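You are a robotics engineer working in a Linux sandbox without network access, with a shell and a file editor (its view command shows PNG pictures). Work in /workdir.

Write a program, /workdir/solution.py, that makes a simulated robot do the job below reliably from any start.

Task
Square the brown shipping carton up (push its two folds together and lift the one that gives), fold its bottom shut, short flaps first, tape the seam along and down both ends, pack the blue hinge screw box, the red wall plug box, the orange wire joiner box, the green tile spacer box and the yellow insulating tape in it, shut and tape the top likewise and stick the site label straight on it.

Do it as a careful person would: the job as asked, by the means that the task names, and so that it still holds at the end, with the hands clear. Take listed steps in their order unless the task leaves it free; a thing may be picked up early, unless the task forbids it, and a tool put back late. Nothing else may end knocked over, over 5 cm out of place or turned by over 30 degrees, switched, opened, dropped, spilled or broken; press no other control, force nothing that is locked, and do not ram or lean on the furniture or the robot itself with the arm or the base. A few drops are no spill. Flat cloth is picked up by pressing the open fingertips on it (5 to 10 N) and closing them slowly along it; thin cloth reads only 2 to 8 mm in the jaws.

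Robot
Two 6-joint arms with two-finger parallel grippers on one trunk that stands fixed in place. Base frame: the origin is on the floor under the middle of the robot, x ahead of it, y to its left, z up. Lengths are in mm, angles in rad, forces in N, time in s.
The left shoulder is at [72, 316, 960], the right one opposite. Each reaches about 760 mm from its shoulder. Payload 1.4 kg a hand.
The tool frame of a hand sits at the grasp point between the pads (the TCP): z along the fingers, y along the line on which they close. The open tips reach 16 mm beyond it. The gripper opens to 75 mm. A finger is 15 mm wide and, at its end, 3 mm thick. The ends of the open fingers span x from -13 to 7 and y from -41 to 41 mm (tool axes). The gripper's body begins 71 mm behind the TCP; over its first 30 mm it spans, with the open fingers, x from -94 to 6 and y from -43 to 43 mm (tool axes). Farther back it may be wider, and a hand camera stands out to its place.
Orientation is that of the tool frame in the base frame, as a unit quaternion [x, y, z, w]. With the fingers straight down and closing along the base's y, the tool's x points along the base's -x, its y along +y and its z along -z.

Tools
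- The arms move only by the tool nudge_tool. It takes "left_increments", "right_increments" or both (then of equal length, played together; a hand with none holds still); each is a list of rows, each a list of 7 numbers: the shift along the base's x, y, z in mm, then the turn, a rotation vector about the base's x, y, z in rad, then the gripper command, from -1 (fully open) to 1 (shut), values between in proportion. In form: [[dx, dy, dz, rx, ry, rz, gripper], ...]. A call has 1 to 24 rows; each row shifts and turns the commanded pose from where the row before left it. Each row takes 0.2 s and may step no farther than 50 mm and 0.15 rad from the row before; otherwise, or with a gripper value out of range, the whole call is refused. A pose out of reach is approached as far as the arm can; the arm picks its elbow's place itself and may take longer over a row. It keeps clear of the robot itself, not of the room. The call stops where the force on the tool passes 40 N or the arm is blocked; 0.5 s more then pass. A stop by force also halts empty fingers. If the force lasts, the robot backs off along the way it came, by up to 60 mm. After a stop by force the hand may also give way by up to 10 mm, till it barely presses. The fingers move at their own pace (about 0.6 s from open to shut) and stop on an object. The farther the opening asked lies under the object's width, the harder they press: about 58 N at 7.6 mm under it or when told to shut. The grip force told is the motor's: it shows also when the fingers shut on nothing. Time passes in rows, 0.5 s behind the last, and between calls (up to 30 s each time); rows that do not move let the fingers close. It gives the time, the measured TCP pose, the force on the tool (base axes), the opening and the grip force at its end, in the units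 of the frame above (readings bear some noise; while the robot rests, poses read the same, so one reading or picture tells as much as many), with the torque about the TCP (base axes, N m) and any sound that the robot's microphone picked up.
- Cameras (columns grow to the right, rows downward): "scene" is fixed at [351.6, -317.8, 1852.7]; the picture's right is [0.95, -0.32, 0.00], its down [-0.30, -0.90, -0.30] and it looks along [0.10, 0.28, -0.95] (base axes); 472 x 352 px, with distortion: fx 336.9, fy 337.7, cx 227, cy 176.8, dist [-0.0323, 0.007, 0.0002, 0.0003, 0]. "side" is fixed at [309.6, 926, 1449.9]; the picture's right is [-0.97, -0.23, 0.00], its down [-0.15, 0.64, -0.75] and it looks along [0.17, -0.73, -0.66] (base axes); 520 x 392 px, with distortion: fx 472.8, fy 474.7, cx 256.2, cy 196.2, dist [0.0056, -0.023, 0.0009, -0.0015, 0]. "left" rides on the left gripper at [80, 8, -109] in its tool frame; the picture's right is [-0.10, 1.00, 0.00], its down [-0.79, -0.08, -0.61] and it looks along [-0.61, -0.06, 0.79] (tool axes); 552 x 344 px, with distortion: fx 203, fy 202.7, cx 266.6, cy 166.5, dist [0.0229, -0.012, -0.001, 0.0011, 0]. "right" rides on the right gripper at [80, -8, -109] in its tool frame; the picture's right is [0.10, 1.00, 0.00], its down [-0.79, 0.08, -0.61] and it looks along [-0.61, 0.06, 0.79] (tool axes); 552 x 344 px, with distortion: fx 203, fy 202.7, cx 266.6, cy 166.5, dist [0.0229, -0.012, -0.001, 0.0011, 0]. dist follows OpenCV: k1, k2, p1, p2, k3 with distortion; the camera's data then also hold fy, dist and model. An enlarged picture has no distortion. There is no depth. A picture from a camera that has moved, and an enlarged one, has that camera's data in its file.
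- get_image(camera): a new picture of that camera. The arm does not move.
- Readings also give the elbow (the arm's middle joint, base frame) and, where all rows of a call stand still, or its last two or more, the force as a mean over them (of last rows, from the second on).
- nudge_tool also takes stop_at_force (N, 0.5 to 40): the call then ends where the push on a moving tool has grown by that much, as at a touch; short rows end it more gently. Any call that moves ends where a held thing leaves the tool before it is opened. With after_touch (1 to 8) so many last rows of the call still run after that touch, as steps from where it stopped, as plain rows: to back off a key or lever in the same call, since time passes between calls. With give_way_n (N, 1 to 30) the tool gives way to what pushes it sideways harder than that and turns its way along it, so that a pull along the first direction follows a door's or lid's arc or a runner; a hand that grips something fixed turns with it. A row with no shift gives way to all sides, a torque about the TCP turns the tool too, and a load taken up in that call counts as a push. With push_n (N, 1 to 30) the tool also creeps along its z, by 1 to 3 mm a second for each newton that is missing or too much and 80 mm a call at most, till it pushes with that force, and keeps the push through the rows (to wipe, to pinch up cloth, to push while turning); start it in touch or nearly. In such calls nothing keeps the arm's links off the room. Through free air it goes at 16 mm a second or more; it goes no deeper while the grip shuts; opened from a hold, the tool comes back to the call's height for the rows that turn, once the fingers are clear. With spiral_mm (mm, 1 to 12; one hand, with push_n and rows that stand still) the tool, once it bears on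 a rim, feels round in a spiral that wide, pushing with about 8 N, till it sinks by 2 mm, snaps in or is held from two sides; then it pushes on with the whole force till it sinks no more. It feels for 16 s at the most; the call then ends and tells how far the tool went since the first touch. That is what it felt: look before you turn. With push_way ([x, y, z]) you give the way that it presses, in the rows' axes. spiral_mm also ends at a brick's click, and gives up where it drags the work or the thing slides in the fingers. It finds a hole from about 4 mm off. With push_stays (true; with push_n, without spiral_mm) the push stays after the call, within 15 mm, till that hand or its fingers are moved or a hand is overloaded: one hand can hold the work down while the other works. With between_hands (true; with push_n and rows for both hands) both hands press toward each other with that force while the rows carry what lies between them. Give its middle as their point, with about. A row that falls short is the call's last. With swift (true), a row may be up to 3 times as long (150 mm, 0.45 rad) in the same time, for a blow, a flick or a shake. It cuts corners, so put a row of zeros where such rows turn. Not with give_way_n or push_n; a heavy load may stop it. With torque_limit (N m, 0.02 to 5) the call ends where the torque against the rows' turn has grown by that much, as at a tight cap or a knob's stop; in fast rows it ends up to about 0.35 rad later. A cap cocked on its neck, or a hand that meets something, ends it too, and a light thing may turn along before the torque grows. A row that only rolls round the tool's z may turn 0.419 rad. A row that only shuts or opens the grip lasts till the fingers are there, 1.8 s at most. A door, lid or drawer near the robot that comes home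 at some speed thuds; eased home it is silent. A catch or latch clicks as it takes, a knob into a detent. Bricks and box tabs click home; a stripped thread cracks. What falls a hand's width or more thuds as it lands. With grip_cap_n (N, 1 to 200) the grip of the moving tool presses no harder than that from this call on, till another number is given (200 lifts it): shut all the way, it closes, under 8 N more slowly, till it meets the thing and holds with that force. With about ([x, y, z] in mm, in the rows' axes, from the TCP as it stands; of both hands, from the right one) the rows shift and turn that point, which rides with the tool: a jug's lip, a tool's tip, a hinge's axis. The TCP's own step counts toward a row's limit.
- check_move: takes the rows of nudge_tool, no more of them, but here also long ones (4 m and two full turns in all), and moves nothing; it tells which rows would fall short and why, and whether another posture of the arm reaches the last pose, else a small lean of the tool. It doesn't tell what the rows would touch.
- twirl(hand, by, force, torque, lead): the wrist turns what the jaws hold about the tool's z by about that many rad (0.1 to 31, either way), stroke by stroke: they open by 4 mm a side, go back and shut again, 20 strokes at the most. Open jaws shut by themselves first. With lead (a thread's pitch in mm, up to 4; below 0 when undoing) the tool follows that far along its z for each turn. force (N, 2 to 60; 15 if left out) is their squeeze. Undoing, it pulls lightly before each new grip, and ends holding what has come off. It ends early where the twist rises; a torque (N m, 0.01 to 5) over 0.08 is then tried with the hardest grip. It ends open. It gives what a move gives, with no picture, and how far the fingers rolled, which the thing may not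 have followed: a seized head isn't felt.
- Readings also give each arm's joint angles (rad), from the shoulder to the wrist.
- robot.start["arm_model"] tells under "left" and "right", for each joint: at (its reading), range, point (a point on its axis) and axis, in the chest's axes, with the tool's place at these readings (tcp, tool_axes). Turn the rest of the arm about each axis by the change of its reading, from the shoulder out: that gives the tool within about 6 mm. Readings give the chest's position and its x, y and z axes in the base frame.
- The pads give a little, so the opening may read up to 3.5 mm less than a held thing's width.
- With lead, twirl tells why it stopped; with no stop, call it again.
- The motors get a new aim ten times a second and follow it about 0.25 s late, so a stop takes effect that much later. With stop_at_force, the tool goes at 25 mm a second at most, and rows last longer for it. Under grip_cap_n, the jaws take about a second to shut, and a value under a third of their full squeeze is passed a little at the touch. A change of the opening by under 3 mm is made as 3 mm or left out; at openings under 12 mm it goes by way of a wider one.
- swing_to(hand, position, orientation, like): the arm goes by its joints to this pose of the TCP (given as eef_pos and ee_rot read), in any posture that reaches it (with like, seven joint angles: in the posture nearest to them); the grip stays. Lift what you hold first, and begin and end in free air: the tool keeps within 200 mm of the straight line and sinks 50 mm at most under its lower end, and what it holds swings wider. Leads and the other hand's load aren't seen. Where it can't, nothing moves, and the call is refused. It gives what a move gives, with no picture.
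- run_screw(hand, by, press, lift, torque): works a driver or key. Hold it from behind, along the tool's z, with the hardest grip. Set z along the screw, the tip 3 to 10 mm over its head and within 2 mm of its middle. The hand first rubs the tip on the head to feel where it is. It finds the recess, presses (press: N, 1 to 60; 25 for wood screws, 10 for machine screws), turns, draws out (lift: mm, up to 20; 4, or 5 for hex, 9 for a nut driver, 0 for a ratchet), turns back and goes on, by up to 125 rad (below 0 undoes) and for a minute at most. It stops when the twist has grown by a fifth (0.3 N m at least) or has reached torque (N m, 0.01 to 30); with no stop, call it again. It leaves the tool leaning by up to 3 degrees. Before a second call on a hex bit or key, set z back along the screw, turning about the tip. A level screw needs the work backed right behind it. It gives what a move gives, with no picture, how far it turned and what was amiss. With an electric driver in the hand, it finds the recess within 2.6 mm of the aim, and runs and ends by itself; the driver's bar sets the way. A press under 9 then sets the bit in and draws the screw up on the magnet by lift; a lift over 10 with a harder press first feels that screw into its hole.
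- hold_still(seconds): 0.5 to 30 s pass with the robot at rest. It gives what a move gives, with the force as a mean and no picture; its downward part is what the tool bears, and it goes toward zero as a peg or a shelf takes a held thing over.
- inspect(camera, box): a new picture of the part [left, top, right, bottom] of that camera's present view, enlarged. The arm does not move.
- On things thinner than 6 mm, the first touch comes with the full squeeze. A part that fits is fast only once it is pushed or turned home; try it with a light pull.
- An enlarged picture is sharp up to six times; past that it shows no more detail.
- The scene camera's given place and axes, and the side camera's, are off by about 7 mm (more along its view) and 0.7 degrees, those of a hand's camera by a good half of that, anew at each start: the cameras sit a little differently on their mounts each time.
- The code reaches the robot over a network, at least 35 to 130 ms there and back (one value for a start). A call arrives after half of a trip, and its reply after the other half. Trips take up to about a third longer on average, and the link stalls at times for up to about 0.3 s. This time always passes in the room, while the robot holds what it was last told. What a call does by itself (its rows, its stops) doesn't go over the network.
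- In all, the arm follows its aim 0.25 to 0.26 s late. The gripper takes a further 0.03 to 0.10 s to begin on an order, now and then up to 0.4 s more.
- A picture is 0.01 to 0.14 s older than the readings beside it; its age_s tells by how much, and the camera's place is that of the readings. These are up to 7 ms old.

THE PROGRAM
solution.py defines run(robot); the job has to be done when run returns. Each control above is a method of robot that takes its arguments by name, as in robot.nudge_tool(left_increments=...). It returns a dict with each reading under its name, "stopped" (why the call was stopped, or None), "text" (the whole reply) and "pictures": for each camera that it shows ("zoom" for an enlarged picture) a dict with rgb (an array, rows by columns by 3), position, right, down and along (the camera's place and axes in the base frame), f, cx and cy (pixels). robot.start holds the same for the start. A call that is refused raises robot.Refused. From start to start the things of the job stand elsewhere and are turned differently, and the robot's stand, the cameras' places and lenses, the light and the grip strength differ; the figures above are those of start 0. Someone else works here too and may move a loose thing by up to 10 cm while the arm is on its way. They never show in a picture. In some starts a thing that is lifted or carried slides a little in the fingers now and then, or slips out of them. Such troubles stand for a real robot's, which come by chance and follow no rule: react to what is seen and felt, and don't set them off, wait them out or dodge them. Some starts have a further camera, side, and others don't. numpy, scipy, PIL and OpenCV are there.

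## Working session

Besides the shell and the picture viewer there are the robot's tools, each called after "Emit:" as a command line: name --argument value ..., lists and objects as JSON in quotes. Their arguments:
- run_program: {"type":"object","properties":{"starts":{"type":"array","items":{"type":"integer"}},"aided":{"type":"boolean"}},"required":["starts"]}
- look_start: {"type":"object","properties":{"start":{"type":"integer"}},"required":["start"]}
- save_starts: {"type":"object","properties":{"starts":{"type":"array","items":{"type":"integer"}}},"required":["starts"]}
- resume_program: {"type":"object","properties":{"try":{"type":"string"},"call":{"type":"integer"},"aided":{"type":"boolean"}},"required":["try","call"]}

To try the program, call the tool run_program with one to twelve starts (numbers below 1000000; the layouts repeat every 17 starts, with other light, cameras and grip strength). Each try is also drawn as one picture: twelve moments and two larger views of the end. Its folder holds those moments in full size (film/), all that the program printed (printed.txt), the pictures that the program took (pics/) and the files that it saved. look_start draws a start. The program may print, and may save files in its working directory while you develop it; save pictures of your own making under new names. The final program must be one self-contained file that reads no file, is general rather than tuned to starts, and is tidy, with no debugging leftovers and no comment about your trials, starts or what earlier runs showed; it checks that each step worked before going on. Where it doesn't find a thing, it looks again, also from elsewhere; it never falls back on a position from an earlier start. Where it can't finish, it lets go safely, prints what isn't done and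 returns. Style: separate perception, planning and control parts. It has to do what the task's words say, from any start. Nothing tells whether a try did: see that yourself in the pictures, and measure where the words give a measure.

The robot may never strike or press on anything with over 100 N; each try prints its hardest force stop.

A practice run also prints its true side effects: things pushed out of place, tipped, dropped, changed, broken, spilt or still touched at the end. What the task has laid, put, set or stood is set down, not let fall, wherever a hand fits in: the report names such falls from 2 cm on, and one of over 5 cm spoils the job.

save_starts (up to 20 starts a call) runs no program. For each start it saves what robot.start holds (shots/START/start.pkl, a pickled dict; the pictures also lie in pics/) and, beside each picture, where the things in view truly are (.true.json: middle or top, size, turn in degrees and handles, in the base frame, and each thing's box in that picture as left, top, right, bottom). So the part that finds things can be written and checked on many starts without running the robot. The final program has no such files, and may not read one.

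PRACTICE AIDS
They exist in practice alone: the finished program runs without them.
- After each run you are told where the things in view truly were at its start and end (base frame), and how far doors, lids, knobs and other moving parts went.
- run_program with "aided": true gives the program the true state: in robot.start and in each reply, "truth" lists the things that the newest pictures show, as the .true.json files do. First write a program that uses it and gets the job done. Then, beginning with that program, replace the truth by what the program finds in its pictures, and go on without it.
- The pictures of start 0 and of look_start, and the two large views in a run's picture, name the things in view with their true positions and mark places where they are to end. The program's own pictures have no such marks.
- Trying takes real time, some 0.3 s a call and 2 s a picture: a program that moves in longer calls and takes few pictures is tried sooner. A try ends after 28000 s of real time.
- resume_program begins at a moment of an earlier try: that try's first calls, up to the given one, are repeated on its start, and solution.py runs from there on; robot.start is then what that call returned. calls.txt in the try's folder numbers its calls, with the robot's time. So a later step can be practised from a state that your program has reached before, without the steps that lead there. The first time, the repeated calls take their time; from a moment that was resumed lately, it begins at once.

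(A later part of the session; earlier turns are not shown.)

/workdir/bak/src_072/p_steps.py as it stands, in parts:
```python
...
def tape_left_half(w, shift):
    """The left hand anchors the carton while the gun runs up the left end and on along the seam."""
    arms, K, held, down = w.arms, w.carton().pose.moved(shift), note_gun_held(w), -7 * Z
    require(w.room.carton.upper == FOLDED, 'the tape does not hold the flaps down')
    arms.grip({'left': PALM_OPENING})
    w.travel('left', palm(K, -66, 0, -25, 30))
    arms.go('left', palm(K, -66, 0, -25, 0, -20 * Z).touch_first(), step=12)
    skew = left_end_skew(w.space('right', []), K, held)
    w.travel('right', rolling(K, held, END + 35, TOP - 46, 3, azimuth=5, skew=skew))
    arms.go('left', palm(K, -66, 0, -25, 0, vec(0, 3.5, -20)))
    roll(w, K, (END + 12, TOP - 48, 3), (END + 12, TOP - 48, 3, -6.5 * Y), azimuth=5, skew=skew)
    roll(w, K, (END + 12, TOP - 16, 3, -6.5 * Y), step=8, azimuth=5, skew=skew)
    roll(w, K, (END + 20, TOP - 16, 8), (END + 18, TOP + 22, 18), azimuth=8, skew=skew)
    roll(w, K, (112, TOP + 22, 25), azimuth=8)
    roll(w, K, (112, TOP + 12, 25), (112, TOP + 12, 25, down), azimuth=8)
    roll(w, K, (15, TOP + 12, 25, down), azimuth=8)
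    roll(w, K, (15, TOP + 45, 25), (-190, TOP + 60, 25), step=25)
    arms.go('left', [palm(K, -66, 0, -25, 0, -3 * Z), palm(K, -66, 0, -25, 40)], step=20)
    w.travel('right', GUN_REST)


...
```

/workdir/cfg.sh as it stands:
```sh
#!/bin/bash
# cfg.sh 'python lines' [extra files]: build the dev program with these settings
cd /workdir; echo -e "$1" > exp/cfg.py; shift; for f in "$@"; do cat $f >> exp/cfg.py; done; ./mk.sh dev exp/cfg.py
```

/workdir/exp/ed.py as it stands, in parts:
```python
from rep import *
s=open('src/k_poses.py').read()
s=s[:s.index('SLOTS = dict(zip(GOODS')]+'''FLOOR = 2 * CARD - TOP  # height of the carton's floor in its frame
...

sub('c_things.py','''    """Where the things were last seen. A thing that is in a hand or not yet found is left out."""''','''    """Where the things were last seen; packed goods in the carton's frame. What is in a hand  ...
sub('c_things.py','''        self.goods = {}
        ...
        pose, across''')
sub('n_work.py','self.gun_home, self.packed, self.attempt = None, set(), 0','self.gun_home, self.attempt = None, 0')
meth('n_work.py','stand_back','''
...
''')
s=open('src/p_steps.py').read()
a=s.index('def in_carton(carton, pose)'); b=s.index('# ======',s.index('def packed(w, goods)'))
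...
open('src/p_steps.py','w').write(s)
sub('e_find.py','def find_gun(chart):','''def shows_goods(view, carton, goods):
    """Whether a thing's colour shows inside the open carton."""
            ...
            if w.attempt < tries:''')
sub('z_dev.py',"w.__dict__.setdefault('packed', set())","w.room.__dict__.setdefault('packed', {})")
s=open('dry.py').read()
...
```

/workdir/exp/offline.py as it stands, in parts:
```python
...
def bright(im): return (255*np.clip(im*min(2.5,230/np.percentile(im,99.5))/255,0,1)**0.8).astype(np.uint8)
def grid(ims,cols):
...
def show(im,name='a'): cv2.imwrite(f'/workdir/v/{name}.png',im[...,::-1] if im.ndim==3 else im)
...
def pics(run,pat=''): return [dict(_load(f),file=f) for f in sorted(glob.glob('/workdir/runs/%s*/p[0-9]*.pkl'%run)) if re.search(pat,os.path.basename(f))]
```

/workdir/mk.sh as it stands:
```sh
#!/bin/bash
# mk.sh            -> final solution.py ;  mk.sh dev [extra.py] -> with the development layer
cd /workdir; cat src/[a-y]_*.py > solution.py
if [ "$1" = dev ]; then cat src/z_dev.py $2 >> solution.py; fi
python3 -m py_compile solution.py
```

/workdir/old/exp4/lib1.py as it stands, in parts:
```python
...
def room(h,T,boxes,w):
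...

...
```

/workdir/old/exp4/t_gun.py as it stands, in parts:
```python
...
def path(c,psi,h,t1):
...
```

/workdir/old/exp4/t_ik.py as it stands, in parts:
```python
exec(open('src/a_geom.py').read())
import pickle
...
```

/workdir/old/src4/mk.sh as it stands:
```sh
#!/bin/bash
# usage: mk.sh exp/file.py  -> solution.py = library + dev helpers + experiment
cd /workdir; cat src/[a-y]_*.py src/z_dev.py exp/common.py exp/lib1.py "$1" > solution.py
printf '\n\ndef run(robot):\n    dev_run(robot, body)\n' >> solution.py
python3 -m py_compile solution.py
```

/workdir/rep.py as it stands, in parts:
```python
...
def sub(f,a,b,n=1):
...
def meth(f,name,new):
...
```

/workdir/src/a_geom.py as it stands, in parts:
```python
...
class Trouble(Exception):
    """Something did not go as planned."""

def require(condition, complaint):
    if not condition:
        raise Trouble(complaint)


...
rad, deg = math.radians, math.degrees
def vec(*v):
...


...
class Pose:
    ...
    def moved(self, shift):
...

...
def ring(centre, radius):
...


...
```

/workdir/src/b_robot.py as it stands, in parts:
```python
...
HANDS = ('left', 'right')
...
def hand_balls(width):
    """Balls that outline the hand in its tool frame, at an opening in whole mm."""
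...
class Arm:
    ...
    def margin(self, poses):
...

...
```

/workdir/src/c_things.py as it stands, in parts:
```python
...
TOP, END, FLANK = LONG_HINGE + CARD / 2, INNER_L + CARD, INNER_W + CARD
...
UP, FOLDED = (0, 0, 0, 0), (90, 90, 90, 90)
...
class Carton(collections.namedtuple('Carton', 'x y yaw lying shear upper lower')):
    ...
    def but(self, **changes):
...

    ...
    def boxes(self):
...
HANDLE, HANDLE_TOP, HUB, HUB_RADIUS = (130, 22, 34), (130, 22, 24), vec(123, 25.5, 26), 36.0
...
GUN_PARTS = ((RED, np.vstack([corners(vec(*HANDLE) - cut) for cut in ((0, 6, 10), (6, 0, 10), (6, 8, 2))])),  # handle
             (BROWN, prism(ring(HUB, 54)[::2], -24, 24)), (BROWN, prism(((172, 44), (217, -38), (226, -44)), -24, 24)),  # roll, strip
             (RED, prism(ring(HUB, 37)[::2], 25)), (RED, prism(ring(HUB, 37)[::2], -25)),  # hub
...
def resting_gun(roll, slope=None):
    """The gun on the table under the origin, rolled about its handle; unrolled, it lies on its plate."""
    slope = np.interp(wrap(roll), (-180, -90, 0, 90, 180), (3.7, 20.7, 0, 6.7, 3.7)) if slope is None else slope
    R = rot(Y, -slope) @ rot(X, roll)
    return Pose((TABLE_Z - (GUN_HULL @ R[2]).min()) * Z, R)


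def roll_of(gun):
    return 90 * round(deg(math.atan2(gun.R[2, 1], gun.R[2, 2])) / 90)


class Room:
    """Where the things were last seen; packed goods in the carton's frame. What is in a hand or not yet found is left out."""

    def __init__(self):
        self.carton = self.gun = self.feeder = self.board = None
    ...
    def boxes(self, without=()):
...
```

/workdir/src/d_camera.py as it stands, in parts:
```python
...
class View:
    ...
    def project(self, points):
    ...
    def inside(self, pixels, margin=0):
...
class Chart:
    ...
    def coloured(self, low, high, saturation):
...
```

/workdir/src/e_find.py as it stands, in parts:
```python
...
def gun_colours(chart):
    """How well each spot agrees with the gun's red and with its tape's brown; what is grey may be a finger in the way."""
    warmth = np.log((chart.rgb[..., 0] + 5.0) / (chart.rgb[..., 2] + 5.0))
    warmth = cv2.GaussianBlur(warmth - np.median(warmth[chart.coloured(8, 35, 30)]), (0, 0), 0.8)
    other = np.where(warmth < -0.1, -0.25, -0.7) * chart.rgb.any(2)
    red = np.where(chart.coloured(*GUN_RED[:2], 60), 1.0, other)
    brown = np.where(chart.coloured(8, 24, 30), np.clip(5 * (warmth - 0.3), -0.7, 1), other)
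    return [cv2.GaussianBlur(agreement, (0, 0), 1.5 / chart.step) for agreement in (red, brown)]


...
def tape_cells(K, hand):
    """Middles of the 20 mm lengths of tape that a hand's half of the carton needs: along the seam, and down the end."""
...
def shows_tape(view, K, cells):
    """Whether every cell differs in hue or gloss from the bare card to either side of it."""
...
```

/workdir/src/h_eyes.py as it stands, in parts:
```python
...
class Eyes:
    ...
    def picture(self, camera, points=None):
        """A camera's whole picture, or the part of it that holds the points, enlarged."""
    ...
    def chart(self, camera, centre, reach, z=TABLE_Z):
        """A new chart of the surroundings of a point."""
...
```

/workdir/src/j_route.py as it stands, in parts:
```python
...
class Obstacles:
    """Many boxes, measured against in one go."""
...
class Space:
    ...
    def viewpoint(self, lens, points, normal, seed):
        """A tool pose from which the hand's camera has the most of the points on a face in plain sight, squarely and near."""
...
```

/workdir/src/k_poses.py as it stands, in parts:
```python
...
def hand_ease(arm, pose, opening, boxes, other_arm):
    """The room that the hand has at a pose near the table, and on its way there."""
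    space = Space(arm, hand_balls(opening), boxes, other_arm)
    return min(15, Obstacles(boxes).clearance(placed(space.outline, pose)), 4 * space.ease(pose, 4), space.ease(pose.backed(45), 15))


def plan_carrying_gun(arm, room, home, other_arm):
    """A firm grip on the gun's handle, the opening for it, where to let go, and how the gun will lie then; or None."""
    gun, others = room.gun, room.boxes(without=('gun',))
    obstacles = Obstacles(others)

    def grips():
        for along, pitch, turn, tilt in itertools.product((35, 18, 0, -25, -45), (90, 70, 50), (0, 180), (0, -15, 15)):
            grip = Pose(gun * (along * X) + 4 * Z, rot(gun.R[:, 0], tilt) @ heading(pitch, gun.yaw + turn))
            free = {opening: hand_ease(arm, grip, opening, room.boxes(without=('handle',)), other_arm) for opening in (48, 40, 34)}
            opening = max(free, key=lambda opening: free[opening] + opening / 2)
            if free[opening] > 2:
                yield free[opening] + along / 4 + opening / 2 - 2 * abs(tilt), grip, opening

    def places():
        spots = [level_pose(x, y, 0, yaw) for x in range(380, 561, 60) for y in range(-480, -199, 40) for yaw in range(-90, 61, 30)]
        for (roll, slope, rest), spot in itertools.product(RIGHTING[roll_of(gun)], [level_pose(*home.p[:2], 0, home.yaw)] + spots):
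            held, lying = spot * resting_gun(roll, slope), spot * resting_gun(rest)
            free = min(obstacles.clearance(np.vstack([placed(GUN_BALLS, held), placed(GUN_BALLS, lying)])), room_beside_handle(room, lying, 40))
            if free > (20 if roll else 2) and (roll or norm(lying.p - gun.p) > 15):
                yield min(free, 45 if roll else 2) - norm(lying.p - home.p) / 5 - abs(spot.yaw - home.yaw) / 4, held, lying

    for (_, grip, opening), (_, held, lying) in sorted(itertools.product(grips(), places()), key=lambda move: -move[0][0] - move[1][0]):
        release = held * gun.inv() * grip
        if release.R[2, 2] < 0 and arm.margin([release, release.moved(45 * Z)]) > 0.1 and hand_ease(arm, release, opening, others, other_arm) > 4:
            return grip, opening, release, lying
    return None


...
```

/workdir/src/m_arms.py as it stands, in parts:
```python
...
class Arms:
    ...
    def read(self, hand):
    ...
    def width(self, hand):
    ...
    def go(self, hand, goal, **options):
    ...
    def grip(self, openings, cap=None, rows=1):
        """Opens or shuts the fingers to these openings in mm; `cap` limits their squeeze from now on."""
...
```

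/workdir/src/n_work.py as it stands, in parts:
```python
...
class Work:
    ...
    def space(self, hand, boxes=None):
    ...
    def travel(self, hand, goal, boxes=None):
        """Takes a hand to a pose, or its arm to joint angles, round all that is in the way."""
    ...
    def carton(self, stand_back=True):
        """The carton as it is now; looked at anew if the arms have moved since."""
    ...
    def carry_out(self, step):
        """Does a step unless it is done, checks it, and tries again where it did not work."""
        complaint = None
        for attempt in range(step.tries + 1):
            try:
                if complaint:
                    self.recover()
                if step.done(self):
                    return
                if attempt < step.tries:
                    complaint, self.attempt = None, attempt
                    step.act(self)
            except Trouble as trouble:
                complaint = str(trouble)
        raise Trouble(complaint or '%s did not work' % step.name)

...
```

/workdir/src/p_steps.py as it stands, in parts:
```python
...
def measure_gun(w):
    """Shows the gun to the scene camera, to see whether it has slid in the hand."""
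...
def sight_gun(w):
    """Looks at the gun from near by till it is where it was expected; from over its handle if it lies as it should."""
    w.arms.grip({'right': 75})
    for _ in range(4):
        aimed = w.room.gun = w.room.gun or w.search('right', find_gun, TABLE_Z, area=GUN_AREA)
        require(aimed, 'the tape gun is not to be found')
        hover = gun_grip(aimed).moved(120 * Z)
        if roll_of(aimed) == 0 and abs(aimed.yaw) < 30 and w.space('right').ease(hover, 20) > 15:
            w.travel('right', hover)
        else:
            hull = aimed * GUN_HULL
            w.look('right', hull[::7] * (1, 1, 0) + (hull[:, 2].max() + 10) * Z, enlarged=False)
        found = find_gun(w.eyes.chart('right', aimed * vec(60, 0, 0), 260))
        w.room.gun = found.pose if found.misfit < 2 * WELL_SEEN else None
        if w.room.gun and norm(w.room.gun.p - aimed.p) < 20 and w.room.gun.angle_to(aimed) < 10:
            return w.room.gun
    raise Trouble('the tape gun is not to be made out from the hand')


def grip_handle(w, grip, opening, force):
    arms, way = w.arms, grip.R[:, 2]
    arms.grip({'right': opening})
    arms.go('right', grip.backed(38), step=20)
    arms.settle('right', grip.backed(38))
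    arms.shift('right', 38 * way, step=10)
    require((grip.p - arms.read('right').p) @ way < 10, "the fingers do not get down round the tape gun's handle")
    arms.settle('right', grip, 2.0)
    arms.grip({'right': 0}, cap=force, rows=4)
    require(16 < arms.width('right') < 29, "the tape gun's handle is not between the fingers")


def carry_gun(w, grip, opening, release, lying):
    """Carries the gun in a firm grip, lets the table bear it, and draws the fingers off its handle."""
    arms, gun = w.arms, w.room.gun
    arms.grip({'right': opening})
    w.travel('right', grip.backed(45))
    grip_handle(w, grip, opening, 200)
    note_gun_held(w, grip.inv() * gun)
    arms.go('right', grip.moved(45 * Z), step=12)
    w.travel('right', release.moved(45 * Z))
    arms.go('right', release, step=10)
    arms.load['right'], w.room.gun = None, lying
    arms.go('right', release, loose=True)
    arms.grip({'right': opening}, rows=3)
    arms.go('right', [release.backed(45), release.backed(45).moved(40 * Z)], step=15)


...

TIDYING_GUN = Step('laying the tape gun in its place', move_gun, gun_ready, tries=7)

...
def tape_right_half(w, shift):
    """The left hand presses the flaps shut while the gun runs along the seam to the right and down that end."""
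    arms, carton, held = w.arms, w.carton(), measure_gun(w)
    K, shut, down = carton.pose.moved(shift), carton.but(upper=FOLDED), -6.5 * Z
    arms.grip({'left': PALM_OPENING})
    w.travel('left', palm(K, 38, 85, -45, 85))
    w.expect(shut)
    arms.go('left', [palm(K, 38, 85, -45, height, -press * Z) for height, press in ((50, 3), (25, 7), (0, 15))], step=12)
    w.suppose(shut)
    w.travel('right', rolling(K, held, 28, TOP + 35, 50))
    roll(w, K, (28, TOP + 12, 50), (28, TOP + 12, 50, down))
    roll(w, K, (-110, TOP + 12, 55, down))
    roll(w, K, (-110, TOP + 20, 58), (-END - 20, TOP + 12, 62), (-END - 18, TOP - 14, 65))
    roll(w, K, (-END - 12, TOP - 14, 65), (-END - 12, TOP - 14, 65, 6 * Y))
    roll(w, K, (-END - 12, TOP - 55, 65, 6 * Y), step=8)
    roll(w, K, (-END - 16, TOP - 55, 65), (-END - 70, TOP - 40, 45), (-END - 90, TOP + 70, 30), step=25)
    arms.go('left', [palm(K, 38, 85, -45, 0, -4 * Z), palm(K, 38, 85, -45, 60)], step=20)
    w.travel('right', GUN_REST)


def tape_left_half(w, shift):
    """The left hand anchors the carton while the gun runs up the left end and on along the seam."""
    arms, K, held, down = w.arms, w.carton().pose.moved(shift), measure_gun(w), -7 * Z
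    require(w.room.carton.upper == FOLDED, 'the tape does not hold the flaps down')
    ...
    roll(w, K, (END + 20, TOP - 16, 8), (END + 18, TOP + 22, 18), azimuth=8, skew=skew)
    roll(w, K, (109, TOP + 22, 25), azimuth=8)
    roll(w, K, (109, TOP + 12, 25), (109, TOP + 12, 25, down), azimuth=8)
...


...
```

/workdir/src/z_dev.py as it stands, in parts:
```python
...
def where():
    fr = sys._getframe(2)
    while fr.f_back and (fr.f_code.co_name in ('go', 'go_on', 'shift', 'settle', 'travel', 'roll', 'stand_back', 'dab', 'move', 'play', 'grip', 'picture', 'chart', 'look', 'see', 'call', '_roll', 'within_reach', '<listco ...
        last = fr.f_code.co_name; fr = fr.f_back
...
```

```bash
cd /workdir && export OMP_NUM_THREADS=1; python3 - <<'E'
from rep import *
sub('e_find.py','np.median(warmth[chart.coloured(8, 35, 30)])','np.median(np.append(warmth[chart.coloured(8, 35, 30)], 0.25))')
sub('c_things.py','ring(HUB, 54)','ring(HUB, 53)')
sub('c_things.py','(3.7, 20.7, 0, 6.7, 3.7)','(3.7, 21, 0, 6.7, 3.7)')
sub('c_things.py','''def roll_of(gun):
    return 90 * round(deg(math.atan2(gun.R[2, 1], gun.R[2, 2])) / 90)
''','''def roll_of(gun):
    return 90 * round(deg(math.atan2(gun.R[2, 1], gun.R[2, 2])) / 90)


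def across_handle(gun):
    """The handle's width as seen from above."""
    return HANDLE[2] if roll_of(gun) % 180 else HANDLE[1]
''')
sub('k_poses.py','''room.boxes(without=('handle',)), other_arm) for opening in (48, 40, 34)}''','''clutter, other_arm) for opening in openings}''')
sub('k_poses.py','''    gun, others = room.gun, room.boxes(without=('gun',))
    obstacles = Obstacles(others)

    def grips():''','''    gun, others, clutter = room.gun, room.boxes(without=('gun',)), room.boxes(without=('handle',))
    obstacles, openings = Obstacles(others), across_handle(gun) + vec(14, 20, 28, 40)

    def grips():''')
sub('k_poses.py','''        if release.R[2, 2] < 0 and arm.margin([release, release.moved(45 * Z)]) > 0.1 and hand_ease(arm, release, opening, others, other_arm) > 4:
            return grip, opening, release, lying''','''        if release.R[2, 2] < 0 and arm.margin([release, release.moved(45 * Z)]) > 0.06:
            if hand_ease(arm, release, openings[0], others, other_arm) > 4:
                return grip, opening, release, lying''')
sub('k_poses.py','hand_balls(opening), boxes, other_arm)\n    return min(15','hand_balls(round(opening)), boxes, other_arm)\n    return min(15')
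sub('p_steps.py','''    require(16 < arms.width('right') < 29, "the tape gun's handle is not between the fingers")''','''    require(abs(arms.width('right') - across_handle(w.room.gun)) < 6.5, "the tape gun's handle is not between the fingers")''')
sub('p_steps.py','''    arms.grip({'right': opening}, rows=3)
    arms.go('right', [release.backed''','''    arms.grip({'right': across_handle(gun) + 14}, rows=3)
    arms.go('right', [release.backed''')
sub('p_steps.py','''            w.look('right', hull[::7] * (1, 1, 0) + (hull[:, 2].max() + 10) * Z, enlarged=False)''','''            w.face('right', hull[::7] * (1, 1, 0) + (hull[:, 2].max() + 10) * Z)''')
meth('n_work.py','look','''
    def face(self, hand, points, normal=Z):
        """Takes a hand to where its camera sees points on a surface well."""
        self.travel(hand, self.space(hand).viewpoint(self.eyes.lenses[hand], points + 3 * normal, normal, self.arms.moves))

    def look(self, hand, points, normal=Z, enlarged=True):
        self.face(hand, points, normal)
        return self.eyes.picture(hand, np.vstack([points + 15, points - 15]) if enlarged else None)
''')
sub('z_dev.py',"'look', 'see',","'look', 'face', 'see',")
sub('a_geom.py','''def require(condition''','''class GivenUp(Trouble):
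    """A step has used up its tries."""


def require(condition''')
sub('n_work.py','''            except Trouble as trouble:
                complaint = str(trouble)
        raise Trouble(complaint''','''            except GivenUp:
                raise
            except Trouble as trouble:
                complaint = str(trouble)
        raise GivenUp(complaint''')
sub('p_steps.py','gun_ready, tries=7)','gun_ready, tries=12)')
sub('p_steps.py','carton.but(upper=FOLDED), -6.5 * Z','carton.but(upper=FOLDED), -6.8 * Z')
sub('p_steps.py','measure_gun(w), -7 * Z','measure_gun(w), -7.3 * Z')
sub('p_steps.py','65, 6 * Y)','65, 6.3 * Y)',2)
E
python3 exp/t21.py 2>&1 | tail -12 | cut -c1-160; cat dry.py | head -30; grep -c . exp/t22.py
```

```text
076_start16 gun (480 -161 760) -20 180 home (460 -343 769) 2 carton S(440 -6) y-0.1 s-3 (90 90 90 90) feeder (443 -467 815)
   push (608 -135 784) (575 -260 784) (0.3 0.5 -0.8) 1.0s
   grip (-25 0 -4) (0.0 -0.0 -1.0) 62.0 -> tool (357 -231 801) (0.5 0.9 -0.2) gun off home (-80 103 4) -32 -90 0.7s
   grip (19 -4 0) (0.6 -0.3 -0.8) 74.0 -> tool (459 -322 817) (0.3 0.6 -0.7) gun off home (-20 23 0) -2 0 0.8s
   grip (18 0 4) (0.3 0.0 -0.9) 62.0 -> tool (478 -343 773) (0.3 0.0 -0.9) gun off home (0 0 0) 0 0 0.6s
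075_start3 gun (427 -396 773) 6 -90 home (447 -417 769) 9 carton L(407 -26) y16.8 s-88 (0 0 0 0) feeder (511 -557 815)
   grip (19 -4 0) (0.6 0.1 -0.8) 74.0 -> tool (519 -402 817) (0.3 0.6 -0.7) gun off home (53 17 0) -9 0 0.8s
   grip (18 0 4) (0.3 0.0 -0.9) 62.0 -> tool (464 -414 773) (0.3 0.1 -0.9) gun off home (0 0 0) 0 0 0.6s
076_start12 gun (517 -299 769) -10 0 home (498 -218 769) -5 carton S(444 -12) y-0.9 s-2 (47 53 80 88) feeder (492 -397 815)
   grip (-45 0 4) (0.6 -0.1 -0.8) 62.0 -> tool (453 -214 773) (0.6 -0.1 -0.8) gun off home (0 0 0) 0 0 0.6s
076_start9 gun (407 -395 769) 76 0 home (446 -326 769) -9 carton S(443 -18) y-0.6 s-1 (90 90 90 90) feeder (450 -509 815)
   grip (18 0 4) (0.1 0.3 -0.9) 62.0 -> tool (464 -329 773) (0.3 -0.1 -0.9) gun off home (0 0 0) 0 0 0.8s
#!/usr/bin/env python3
"""dry.py [layouts] [-v] [-s first last] [-e seed]: kinematic dry run of the whole job with perfect sight"""
import sys,glob,pickle,time,traceback
for f in sorted(glob.glob('/workdir/src/[a-y]_*.py')): exec(compile(open(f).read(),f,'exec'))
np.set_printoptions(precision=0,suppress=True,linewidth=200)
LAY=pickle.load(open('/workdir/old/lay.pkl','rb')); V='-v' in sys.argv
def opt(k,n): 
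    if k not in sys.argv: return None
    i=sys.argv.index(k); v=sys.argv[i+1:i+1+n]; del sys.argv[i:i+1+n]; return v
RANGE=opt('-s',2); SEED=opt('-e',1); EXTRA=opt('-x',1); MODELS=opt('-m',1)
def get(L,word):
    for k,v in L.items():
        if word in k and v is not None and len(v): return np.array(v if np.ndim(v)==1 else v[0],float)
def furnish(room,n):
    L=LAY[n]; c=get(L,'carton'); room.carton=Carton(c[0],c[1],c[2]+90,True,FLAT,UP,UP)
    for g in GOODS: v=get(L,g.name); room.goods[g]=level_pose(v[0],v[1],TABLE_Z+g.size[2]/2,v[2])
    v=get(L,'gun'); v=vec(c[0]+24,c[1]-391,2) if v is None else v; room.gun=level_pose(v[0],v[1],GUN_Z,v[2])*Pose((-90,-17,0))
    v=get(L,'label'); room.feeder=level_pose(v[0],v[1],LABEL_Z,v[2]+90)
    v=get(L,'board'); room.board=level_pose(v[0],v[1],TABLE_Z,v[2])
class Fake:
    def __init__(s):
        s.P={h:ideal_arm(h,PARKED)[2] for h in HANDS}; s.W={h:75 for h in HANDS}; s.t=0; s.n=0; s.start=s.reply(); s.notes=[]
        s.start['pictures']=pickle.load(open('/workdir/shots/8/start.pkl','rb'))['pictures']
    def reply(s):
        r=dict(stopped=None,text='',time_s=s.t)
        for h in HANDS:
            q=ideal_joints(h,s.P[h]); r[h+'_eef_pos']=s.P[h].p; r[h+'_ee_rot']=Rotation.from_matrix(s.P[h].R).as_quat(); r[h+'_joint angles']=np.insert(q,2,0); r[h+'_grip_width']=s.W[h]
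        return r
    def check_move(s,**k): return dict(text='')
    def hold_still(s,seconds): s.t+=seconds; return s.reply()
20
```

```bash
cd /workdir && for r in 32 33 27; do echo "--- $r"; grep -n "^== \(10\|25\)\|!!\|tape\b.*cell\|stopped\|heard" runs/078_start$r/log.txt | cut -c1-170; done; cat exp/t14.py | head -20
```

```text
--- 32
137:== 10 taping the bottom (resume at 263, t=365)
158:#305 tape_right_half:10 R(445 -167 1130) e(-2 -4 -1) F(-0 0 2) w21.8 | S(441 -18) y0.0 s-1 (90 90 90 90) heard: rip
159:#307 tape_right_half:11 R(451 -315 1111) e(-3 2 -4) F(-1 0 -0) w21.8 heard: rip, rip, rip
161:#311 tape_right_half:13 R(444 -365 1053) e(-3 5 -0) F(1 -6 -4) w21.8 | S(441 -18) y-1.0 s-1 (90 90 90 90) heard: rip
162:#313 tape_right_half:14 R(444 -365 1016) e(-3 5 4) F(-1 -6 -3) w21.8 heard: rip
163:#315 tape_right_half:15 R(446 -330 1234) e(-1 -1 -2) F(-2 -0 -7) w21.8 heard: snap
175:#339 tape_left_half:11 R(428 134 1166) e(0 -6 -1) F(-0 8 -3) w21.8 heard: rip
179:#347 tape_left_half:15 R(460 -73 1188) e(-1 5 3) F(0 1 5) w21.8 heard: snap, rip
180:#349 tape_left_half:16 R(448 -286 1234) e(-0 -2 0) F(-0 1 -6) w21.8 heard: snap
198:== 10 taping the bottom (resume at 383, t=516)
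226:#439 tape_left_half:11 R(417 139 1163) e(-2 -6 -2) F(-1 3 -7) w21.8 heard: rip
229:#445 tape_left_half:14 R(454 21 1185) e(-1 -2 2) F(1 1 5) w21.8 heard: rip
230:#447 tape_left_half:15 R(456 -67 1182) e(-3 4 -1) F(1 2 5) w21.8 heard: rip
231:#449 tape_left_half:16 R(446 -280 1231) e(0 -3 0) F(-1 1 -7) w21.8 heard: snap
391:== 25 taping the top (resume at 749, t=998)
416:#799 tape_right_half:10 R(458 -172 1048) e(0 -3 -0) F(-0 -0 3) w21.8 | S(435 -24) y2.0 s1 (90 90 90 88) heard: rip
417:#801 tape_right_half:11 R(465 -318 1027) e(-5 5 -5) F(-2 2 1) w21.8 heard: rip, rip, rip
419:#805 tape_right_half:13 R(462 -371 970) e(-3 4 -1) F(0 -5 -3) w21.8 | S(436 -24) y2.0 s1 (90 90 90 88) heard: rip
420:#807 tape_right_half:14 R(462 -371 933) e(-3 4 3) F(1 -6 -2) w21.8 heard: rip, snap, rip
421:#809 tape_right_half:15 R(462 -337 1152) e(-2 -2 -2) F(-2 0 -7) w21.8 heard: snap
432:#831 tape_left_half:10 R(478 130 1050) e(-1 -4 -3) F(-2 4 -4) w21.8 heard: rip
433:#833 tape_left_half:11 R(478 129 1084) e(-1 -5 -2) F(-2 4 -5) w22.0 heard: rip
434:#835 tape_left_half:12 R(487 75 1114) e(-1 1 -5) F(2 3 -2) w21.8 heard: rip
436:#839 tape_left_half:14 R(458 9 1105) e(-1 -1 1) F(0 0 5) w21.8 heard: rip
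437:#841 tape_left_half:15 R(465 -79 1101) e(-2 5 -4) F(2 2 4) w21.8 heard: rip, rip
438:#843 tape_left_half:16 R(460 -291 1152) e(-3 -1 -1) F(-0 0 -4) w21.8 heard: rip, snap
463:   !! TROUBLE at stick_label:7 the right hand does not reach there
464:   !! step failed: the right hand does not reach there
--- 33
113:== 10 taping the bottom (resume at 221, t=300)
136:#267 tape_right_half:10 R(449 -152 1126) e(0 -3 -0) F(-0 -1 3) w21.8 | S(444 -8) y-1.0 s-1 (90 90 90 90) heard: rip
137:#269 tape_right_half:11 R(450 -298 1107) e(-4 4 -4) F(-1 2 2) w21.8 heard: rip, rip
138:#271 tape_right_half:12 R(446 -362 1052) e(-1 -2 2) F(-0 0 -4) w21.8 heard: rip
139:#273 tape_right_half:13 R(445 -354 1051) e(-2 1 1) F(-1 -5 -4) w21.8 | S(444 -7) y-1.0 s-1 (90 90 90 90) heard: rip
140:#275 tape_right_half:14 R(444 -354 1016) e(-3 1 6) F(-1 -6 -3) w21.8 heard: rip
141:#277 tape_right_half:15 R(449 -319 1229) e(1 -2 -2) F(-2 0 -8) w21.8 heard: snap
153:#301 tape_left_half:11 R(413 142 1157) e(0 -6 -3) F(-1 3 -8) w21.8 heard: rip
156:#307 tape_left_half:14 R(456 25 1187) e(-1 -2 6) F(1 -1 3) w21.8 heard: rip
157:#309 tape_left_half:15 R(458 -63 1184) e(-3 4 4) F(0 2 4) w21.8 heard: rip
158:#311 tape_left_half:16 R(450 -274 1223) e(2 -1 -5) F(-1 0 -5) w21.8 heard: snap
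284:#552 set_down:6 L(517 147 981) e(100 149 21) F(-1 -0 0) w22.1 stopped in row 9 (left hand): the held thing left the tool; the commanded pose is now the measured one
285:   !! step failed: the move was stopped: stopped in row 9 (left hand): the held thing left the tool; the commanded pose is now the measured one
362:== 25 taping the top (resume at 699, t=880)
384:#743 tape_right_half:10 R(451 -156 1041) e(-1 1 -2) F(-2 -1 2) w21.8 | S(437 -17) y1.0 s1 (90 90 90 88) heard: rip
385:#745 tape_right_half:11 R(460 -306 1022) e(-4 5 -5) F(-1 1 2) w21.8 heard: rip, rip
386:#747 tape_right_half:12 R(460 -368 970) e(1 1 4) F(-1 2 -3) w21.8 | S(438 -17) y1.0 s1 (90 90 90 88) heard: rip
387:#749 tape_right_half:13 R(458 -361 969) e(-1 2 2) F(-1 -6 -3) w21.8 heard: rip
388:#751 tape_right_half:14 R(458 -360 933) e(-0 3 7) F(0 -6 -2) w21.8 heard: rip
389:#753 tape_right_half:15 R(458 -326 1147) e(0 -0 0) F(-2 1 -6) w21.8 heard: snap
399:#773 tape_left_half:10 R(467 135 1043) e(-1 -3 -1) F(0 8 -3) w21.8 heard: rip
400:#775 tape_left_half:11 R(466 135 1072) e(-1 -4 -5) F(-1 4 -6) w21.8 heard: snap, rip
405:#785 tape_left_half:16 R(453 -282 1141) e(-2 -1 -2) F(1 0 -3) w21.8 heard: snap
423:== 25 taping the top (resume at 819, t=1025)
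446:#865 tape_left_half:10 R(456 137 1047) e(-0 -7 -0) F(-1 -0 -7) w21.8 heard: rip
447:#867 tape_left_half:11 R(456 137 1077) e(-0 -7 -3) F(-2 2 -7) w21.8 heard: rip
450:#873 tape_left_half:14 R(450 25 1098) e(-2 2 1) F(0 0 0) w21.8 heard: rip
451:#875 tape_left_half:15 R(457 -65 1096) e(-1 6 -1) F(-0 1 4) w21.8 heard: rip
452:#877 tape_left_half:16 R(454 -279 1146) e(2 -3 1) F(1 1 -4) w21.8 heard: snap
477:   !! TROUBLE at stick_label:7 the right hand does not reach there
478:   !! step failed: the right hand does not reach there
--- 27
120:== 10 taping the bottom (resume at 230, t=319)
140:#270 tape_right_half:10 R(442 -156 1125) e(-2 1 -1) F(1 -1 2) w21.9 | S(447 -17) y-2.0 s-1 (90 90 90 90) heard: rip
141:#272 tape_right_half:11 R(444 -306 1106) e(-3 5 -5) F(-1 1 0) w21.9 heard: rip, rip
142:#274 tape_right_half:12 R(439 -369 1052) e(0 -1 1) F(1 -0 -5) w21.9 | S(448 -17) y-2.0 s-1 (90 90 90 90) heard: rip
143:#276 tape_right_half:13 R(438 -360 1051) e(-1 2 0) F(-0 -5 -3) w21.9 | S(448 -16) y-2.0 s-1 (90 90 90 90) heard: rip
144:#278 tape_right_half:14 R(438 -361 1013) e(-1 2 4) F(-1 -6 -2) w21.9 heard: rip
145:#280 tape_right_half:15 R(439 -325 1233) e(-2 -0 2) F(-1 1 -6) w21.9 heard: snap
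157:#304 tape_left_half:11 R(429 137 1158) e(-0 -4 -4) F(-1 2 -7) w21.9 heard: rip
160:#310 tape_left_half:14 R(453 19 1181) e(-2 -1 1) F(-1 -2 4) w21.9 heard: rip
161:#312 tape_left_half:15 R(456 -69 1181) e(-1 6 0) F(0 1 5) w21.9 heard: rip, rip
162:#314 tape_left_half:16 R(443 -282 1223) e(1 -1 -6) F(0 0 -6) w21.9 heard: snap
323:== 25 taping the top (resume at 617, t=822)
357:   !! step failed: injected slip
361:== 25 taping the top (resume at 687, t=876)
380:#725 tape_right_half:10 R(447 -164 1043) e(-3 -2 0) F(0 -1 4) w21.9 | S(441 -30) y2.0 s1 (90 90 90 88) heard: rip
381:#727 tape_right_half:11 R(458 -311 1023) e(-5 5 -4) F(-1 1 2) w21.9 heard: rip, rip
383:#731 tape_right_half:13 R(457 -370 972) e(-2 -2 4) F(0 -6 -3) w21.9 heard: rip
384:#733 tape_right_half:14 R(458 -371 933) e(-1 -2 7) F(-1 -6 -3) w21.9 heard: rip, snap, rip
385:#735 tape_right_half:15 R(457 -332 1147) e(-1 -2 -0) F(-2 -1 -7) w21.9 heard: snap
398:#759 tape_left_half:10 R(467 129 1042) e(-3 -6 -3) F(0 8 -2) w21.9 heard: rip
399:#761 tape_left_half:11 R(467 127 1074) e(-2 -8 -3) F(-2 3 -7) w21.9 heard: rip
402:#767 tape_left_half:14 R(448 12 1097) e(-2 -1 0) F(-1 0 4) w21.9 heard: rip
403:#769 tape_left_half:15 R(456 -75 1095) e(-3 6 -1) F(0 2 4) w21.9 heard: snap, rip
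404:#771 tape_left_half:16 R(453 -289 1145) e(-3 -2 1) F(-0 0 -6) w21.9 heard: snap
422:== 25 taping the top (resume at 805, t=1016)
447:#853 tape_left_half:10 R(476 121 1045) e(-2 -2 -1) F(2 11 -1) w21.9 heard: rip
448:#855 tape_left_half:11 R(475 120 1076) e(-3 -2 -1) F(-3 0 -7) w21.9 heard: rip
451:#861 tape_left_half:14 R(447 -1 1099) e(-3 -1 1) F(-0 0 6) w21.9 heard: rip
452:#863 tape_left_half:15 R(453 -86 1096) e(-5 7 -2) F(0 1 3) w21.9 heard: rip
453:#865 tape_left_half:16 R(453 -301 1147) e(-2 -2 1) F(-0 1 -4) w21.9 heard: snap
478:   !! TROUBLE at stick_label:7 the right hand does not reach there
479:   !! step failed: the right hand does not reach there
exec(open('/workdir/exp/offline.py').read())
ims=[]
for run in sorted(glob.glob('/workdir/runs/%s*'%sys.argv[1])):
    A=[a for a in pics(os.path.basename(run),'genexpr') if os.path.basename(run)+'/' in a['file']]
    if not A: continue
    n0=int(os.path.basename(A[0]['file'])[1:5]); A=[a for a in A if int(os.path.basename(a['file'])[1:5])<n0+25][:4]
    row=[]
    for a in A:
        v=a['view']; K=a['room'].carton.pose; im=cv2.resize(bright(v.rgb),(390,260)); k=np.array([390,260])/v.size
        res=[]
        for h in HANDS:
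            for nm,c in zip(('seam','leg'),tape_cells(K,h)):
                u=v.project(c)
                if v.inside(u,8).all() and abs(u.mean(0)-v.size/2).max()<70:
                    res.append('%s %s %d'%(h[0],nm,shows_tape(v,K,c)))
                    for p in u*k: cv2.circle(im,(int(p[0]),int(p[1])),2,(0,0,255),-1)
        cv2.putText(im,run.split('start')[1]+' '+os.path.basename(a['file'])[-9:-4]+' '+','.join(res),(2,14),0,0.45,(255,0,0),1); row.append(im)
    ims+=row+[row[0]*0]*(4-len(row))
a,b=int(sys.argv[2]),int(sys.argv[3]); show(grid(ims[4*a:4*b],4))
```

```bash
cd /workdir && export OMP_NUM_THREADS=1; cat > exp/t36.py <<'E'
exec(open('/workdir/exp/offline.py').read())
ims=[]
for arg in sys.argv[1:]:
    run,n1,n2=arg.split(':')
    A=[a for a in pics(run,'genexpr') if run+'/' in a['file'] and int(n1)<int(os.path.basename(a['file'])[1:5])<int(n2)][-2:]
    for a in A:
        v=a['view']; K=a['room'].carton.pose; im=cv2.resize(bright(v.rgb),(520,346)); k=np.array([520,346])/v.size
        res=[]
        for h in HANDS:
            for nm,c in zip(('seam','leg'),tape_cells(K,h)):
                u=v.project(c)
                if v.inside(u,8).all() and abs(u.mean(0)-v.size/2).max()<70:
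                    res.append('%s %s %d'%(h[0],nm,shows_tape(v,K,c)))
                    for p in u*k: cv2.circle(im,(int(p[0]),int(p[1])),2,(0,0,255),-1)
        cv2.putText(im,run.split('start')[1]+' '+os.path.basename(a['file'])[-9:-4]+' '+','.join(res),(2,14),0,0.5,(255,0,0),1); ims.append(im)
show(grid(ims,2))
E
rm -f v/a.png; python3 exp/t36.py 078_start32:349:390 078_start33:785:825 078_start27:771:810; sed -n 172,180p runs/078_start32/log.txt | sed 's/ | S[^h]*/ /'| cut -c1-140
```

```text
#333 tape_left_half:8 R(428 160 1137) e(-1 -2 -0) F(-2 -4 -7) w21.8
#335 tape_left_half:9 L(380 -17 947) e(-4 3 -12) F(-1 -3 18) w58.5
#337 tape_left_half:10 R(428 135 1135) e(-0 -5 -1) F(1 11 -1) w21.8
#339 tape_left_half:11 R(428 134 1166) e(0 -6 -1) F(-0 8 -3) w21.8 heard: rip
#341 tape_left_half:12 R(435 78 1201) e(-1 -1 -2) F(0 0 -4) w21.8
#343 tape_left_half:13 R(458 15 1198) e(1 -1 3) F(3 3 -0) w21.8
#345 tape_left_half:14 R(459 15 1193) e(2 -1 8) F(2 1 5) w21.8
#347 tape_left_half:15 R(460 -73 1188) e(-1 5 3) F(0 1 5) w21.8 heard: snap, rip
#349 tape_left_half:16 R(448 -286 1234) e(-0 -2 0) F(-0 1 -6) w21.8 heard: snap
```

View /workdir/v/a.png

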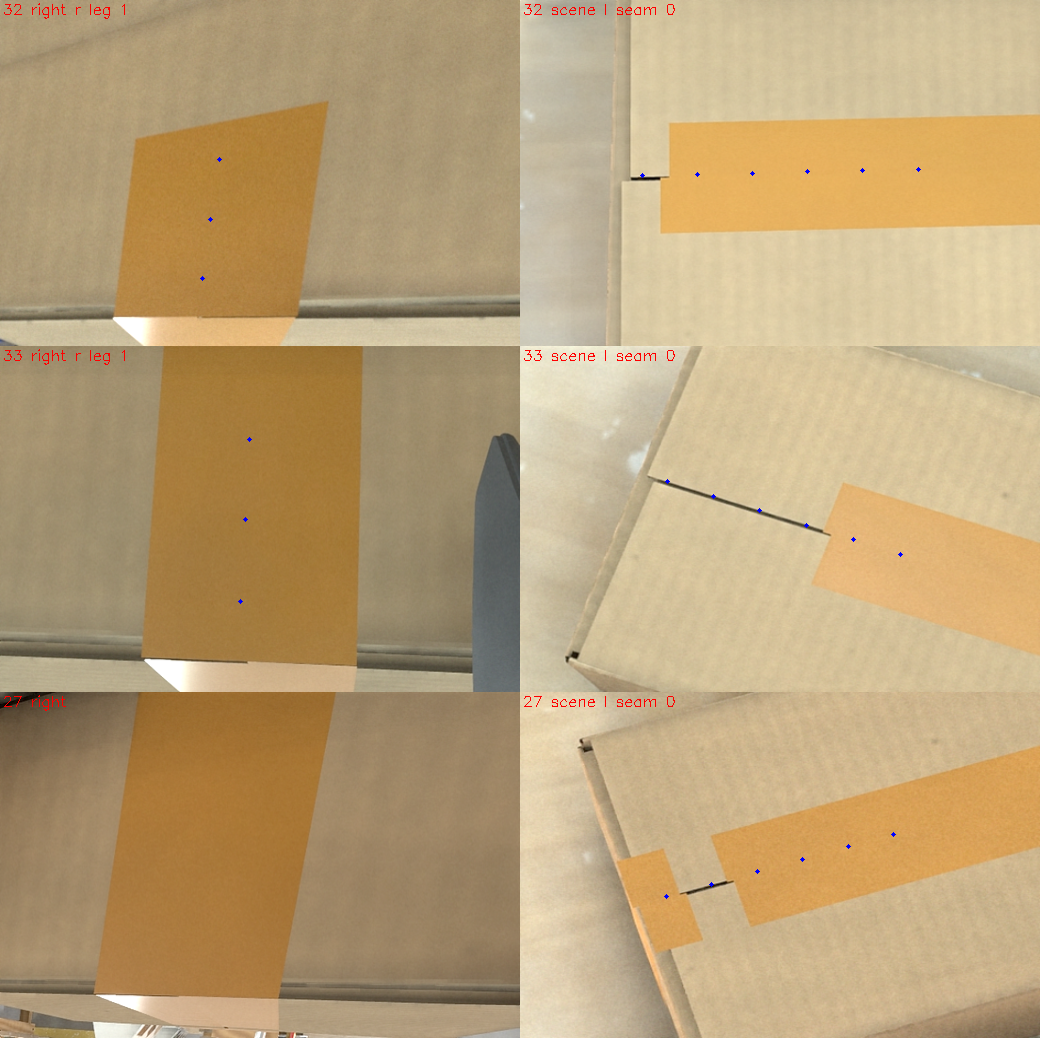

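```bash
cd /workdir && export OMP_NUM_THREADS=1; python3 - <<'E'
from rep import *
sub('p_steps.py','(109, TOP','(112, TOP',3)
E
(timeout 550 ./dry.py 0 2 4 6 8 10 12 14 16 > /tmp/d1.txt 2>&1 &) ; timeout 550 ./dry.py 1 3 5 7 9 11 13 15 > /tmp/d2.txt 2>&1; sleep 20; cat /tmp/d1.txt /tmp/d2.txt | cut -c1-260
```

```text
2 square_up:12 ro L1:2 L3:1 L7:1 L11:3
2 square_up:11 ro L7:5
9 fold_long_flaps:10 rc all -8
9 fold_long_flaps:33 lc all -13
9 fold_long_flaps:34 lc all -13
10 grip_handle:5 ro L1:5 L5:5 L11:5 L13:5
14 second go L13
15 second go L13
16 set_down:6 lm3 L7:3
16 pick_up:3 lo L9:5
17 second go L1 L3 L7
24 fold_long_flaps:10 rc all -8
24 fold_long_flaps:33 lc all -13
24 fold_long_flaps:34 lc all -13
25 tape_left_half:6 lo all 5
25 tape_left_half:9 lo all 5
25 tape_left_half:17 lo all 5
27 carry_gun:9 rt all -4
calls/robot s/cpu 1:321/786/32 3:322/793/30 5:308/765/29
```

```bash
cd /workdir && sleep 30; wc -l /tmp/d1.txt /tmp/d2.txt; cat /tmp/d1.txt | cut -c1-200; sed -n 30,90p dry.py | cut -c1-220
```

```text
  28 /tmp/d1.txt
  19 /tmp/d2.txt
  47 total
2 square_up:8 lo L2:2
2 pin_lower_layer:4 lo L2:-9 L10:2
2 pin_lower_layer:7 lo L2:-6 L10:4
2 square_up:12 ro L2:4 L6:2 L14:3
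2 square_up:21 lo L2:3
3 stand_up:5 lm3 L4:2
9 fold_long_flaps:10 rc all -8
9 fold_long_flaps:33 lc all -13
9 fold_long_flaps:34 lc all -13
10 grip_handle:5 ro L0:5 L8:5 L16:5
10 take_gun:10 ro L12:-3
10 carton:4 ro L12:-3
15 approach_goods:6 lo L10:5
15 pick_up:2 lo L10:4
15 pick_up:10 lo L10:2
16 second go L0 L4 L8 L16
16 set_down:6 lm3 L6:2
17 second go L2 L12 L16
18 set_down:6 lm3 L4:3
24 fold_long_flaps:10 rc all -8
24 fold_long_flaps:33 lc all -13
24 fold_long_flaps:34 lc all -13
25 tape_left_half:6 lo all 5
25 tape_left_half:9 lo all 5
25 tape_left_half:17 lo all 5
27 carry_gun:9 rt all -4
27 grip_handle:5 ro L14:2
calls/robot s/cpu 0:315/776/35 2:322/785/31 4:322/795/36
    def hold_still(s,seconds): s.t+=seconds; return s.reply()
    def nudge_tool(s,**k):
        s.n+=1
        for h in HANDS:
            for row in k.get(h+'_increments',[]):
                assert norm(row[:3])<=50 and norm(row[3:6])<=0.15,row
                s.P[h]=Pose(s.P[h].p+row[:3],exp_rot(row[3:6])@s.P[h].R); s.W[h]=(1-row[6])*37.5; n=len(k[h+'_increments'])
        s.t+=0.5+0.2*n; return s.reply()
def require(c,why):
    if not c and ('no free' in why or 'no way' in why): raise Trouble(why)
FOUND={}
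def find_gun(ch): return Sighting(W.room.gun,0)
def find_goods(ch,goods): return Sighting(W.room.goods[goods],0) if goods in W.room.goods else NOT_SEEN
def find_label(ch): return Sighting(W.room.feeder,0)
Chart=lambda *a,**k:None
STEPS[-1]=STEPS[-1]._replace(done=lambda w:False)
def shows_tape(v,K,cells): return True
def shows_goods(*a): return True
TAPED=set(); ACTED=[False]
Eyes.held_gun=lambda s:GUN_HELD
Eyes.picture=lambda *a,**k:None
Eyes.chart=lambda *a,**k:None
Eyes.carton=lambda s,g:g[0]
Eyes.survey=lambda s:None
_width=Arms.width
Arms.width=lambda s,h: 22 if h=='right' and getattr(s,'load',{}).get(h) and s.load[h].weight else _width(s,h)
_rec=Work.recover
def rec(s): NOTES.append('RECOVER '+str(sys.exc_info()[1])); _rec(s)
Work.recover=rec
_move=Arms.move
def move(s,goals,**k):
    fr=sys._getframe(1)
    while fr.f_code.co_name in('go','go_on','shift','settle','travel','roll','stand_back','dab'): tr=fr.f_code.co_name; fr=fr.f_back
    where='%s:%d'%(fr.f_code.co_name,fr.f_lineno-fr.f_code.co_firstlineno); before=dict(s.goal); _move(s,goals,**k); out=[]
    G={h:g if isinstance(g,list) else [g] for h,g in goals.items()}; worst=collections.defaultdict(lambda:999)
    inside=[]
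    others=Obstacles(W.room.boxes(without=('carton',*inside)+(('gun',) if 'gun' in where else ())+((CUR,) if CUR else ()))+TRUNK); tab=Obstacles([TABLE]); car=Obstacles(W.room.carton.boxes())
    for i in range(max(map(len,G.values()))):
        B={}
        for h in HANDS:
            P=G[h][min(i,len(G[h])-1)] if h in G else s.goal[h]; q=s.model[h].joints(P); B[h]=s.model[h].balls(q,s.outline(h))
            if h in G:
                m=joint_margin(q); qa=ideal_joints(h,s.aim_for(h,P))
                if 100*m<worst[h[0]+'m']: worst[h[0]+'m']=100*m; jj=np.argmin(np.minimum(q-JOINT_LOW,JOINT_HIGH-q))+1; FOUND[h[0]+'m']=jj
                for key,O in(('o',others),('t',tab),('c',car)): worst[h[0]+key]=min(worst[h[0]+key],O.clearance(B[h]))
        worst['gap']=min(worst['gap'],gap_between(B['left'],B['right']))
    lim=dict(m=4,o=5,t=-3,c=-6,p=8)
    bad=['%s %.0f'%(k+(str(FOUND[k]) if k[-1]=='m' else ''),v) for k,v in worst.items() if V or v<lim[k[-1]]]
    NOTES.extend(where+' '+b for b in bad)
Arms.move=move
_joints=Arms.joints
Arms.joints=lambda s,h: s.model[h].joints(s.goal[h]) if hasattr(s,'goal') else _joints(s,h)
if EXTRA: exec(open(EXTRA[0]).read())
ALL=collections.defaultdict(list); STAT=[]
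for n in [int(a) for a in sys.argv[1:] if a.isdigit()] or range(17):
    f=Fake(); W=Work(f); furnish(W.room,n); W.carton_seen_at=0; NOTES=[]; t0=time.time()
    if MODELS:
        M=pickle.load(open('/workdir/exp/models.pkl','rb')); m=M[(n+int(MODELS[0]))%len(M)]
        for h in HANDS: W.arms.model[h].__dict__.update(zeros=m[h][0],stand=Pose(*m[h][1]))
    if SEED:
        rng=np.random.default_rng(int(SEED[0])+n)
```

```bash
cd /workdir && ./cfg.sh "INJECT=lambda w: w.room.carton.lower == FOLDED and int(w.room.feeder.p[0] * 10) % 3 != 0" exp/g13.py && echo built
```

```text
built
```

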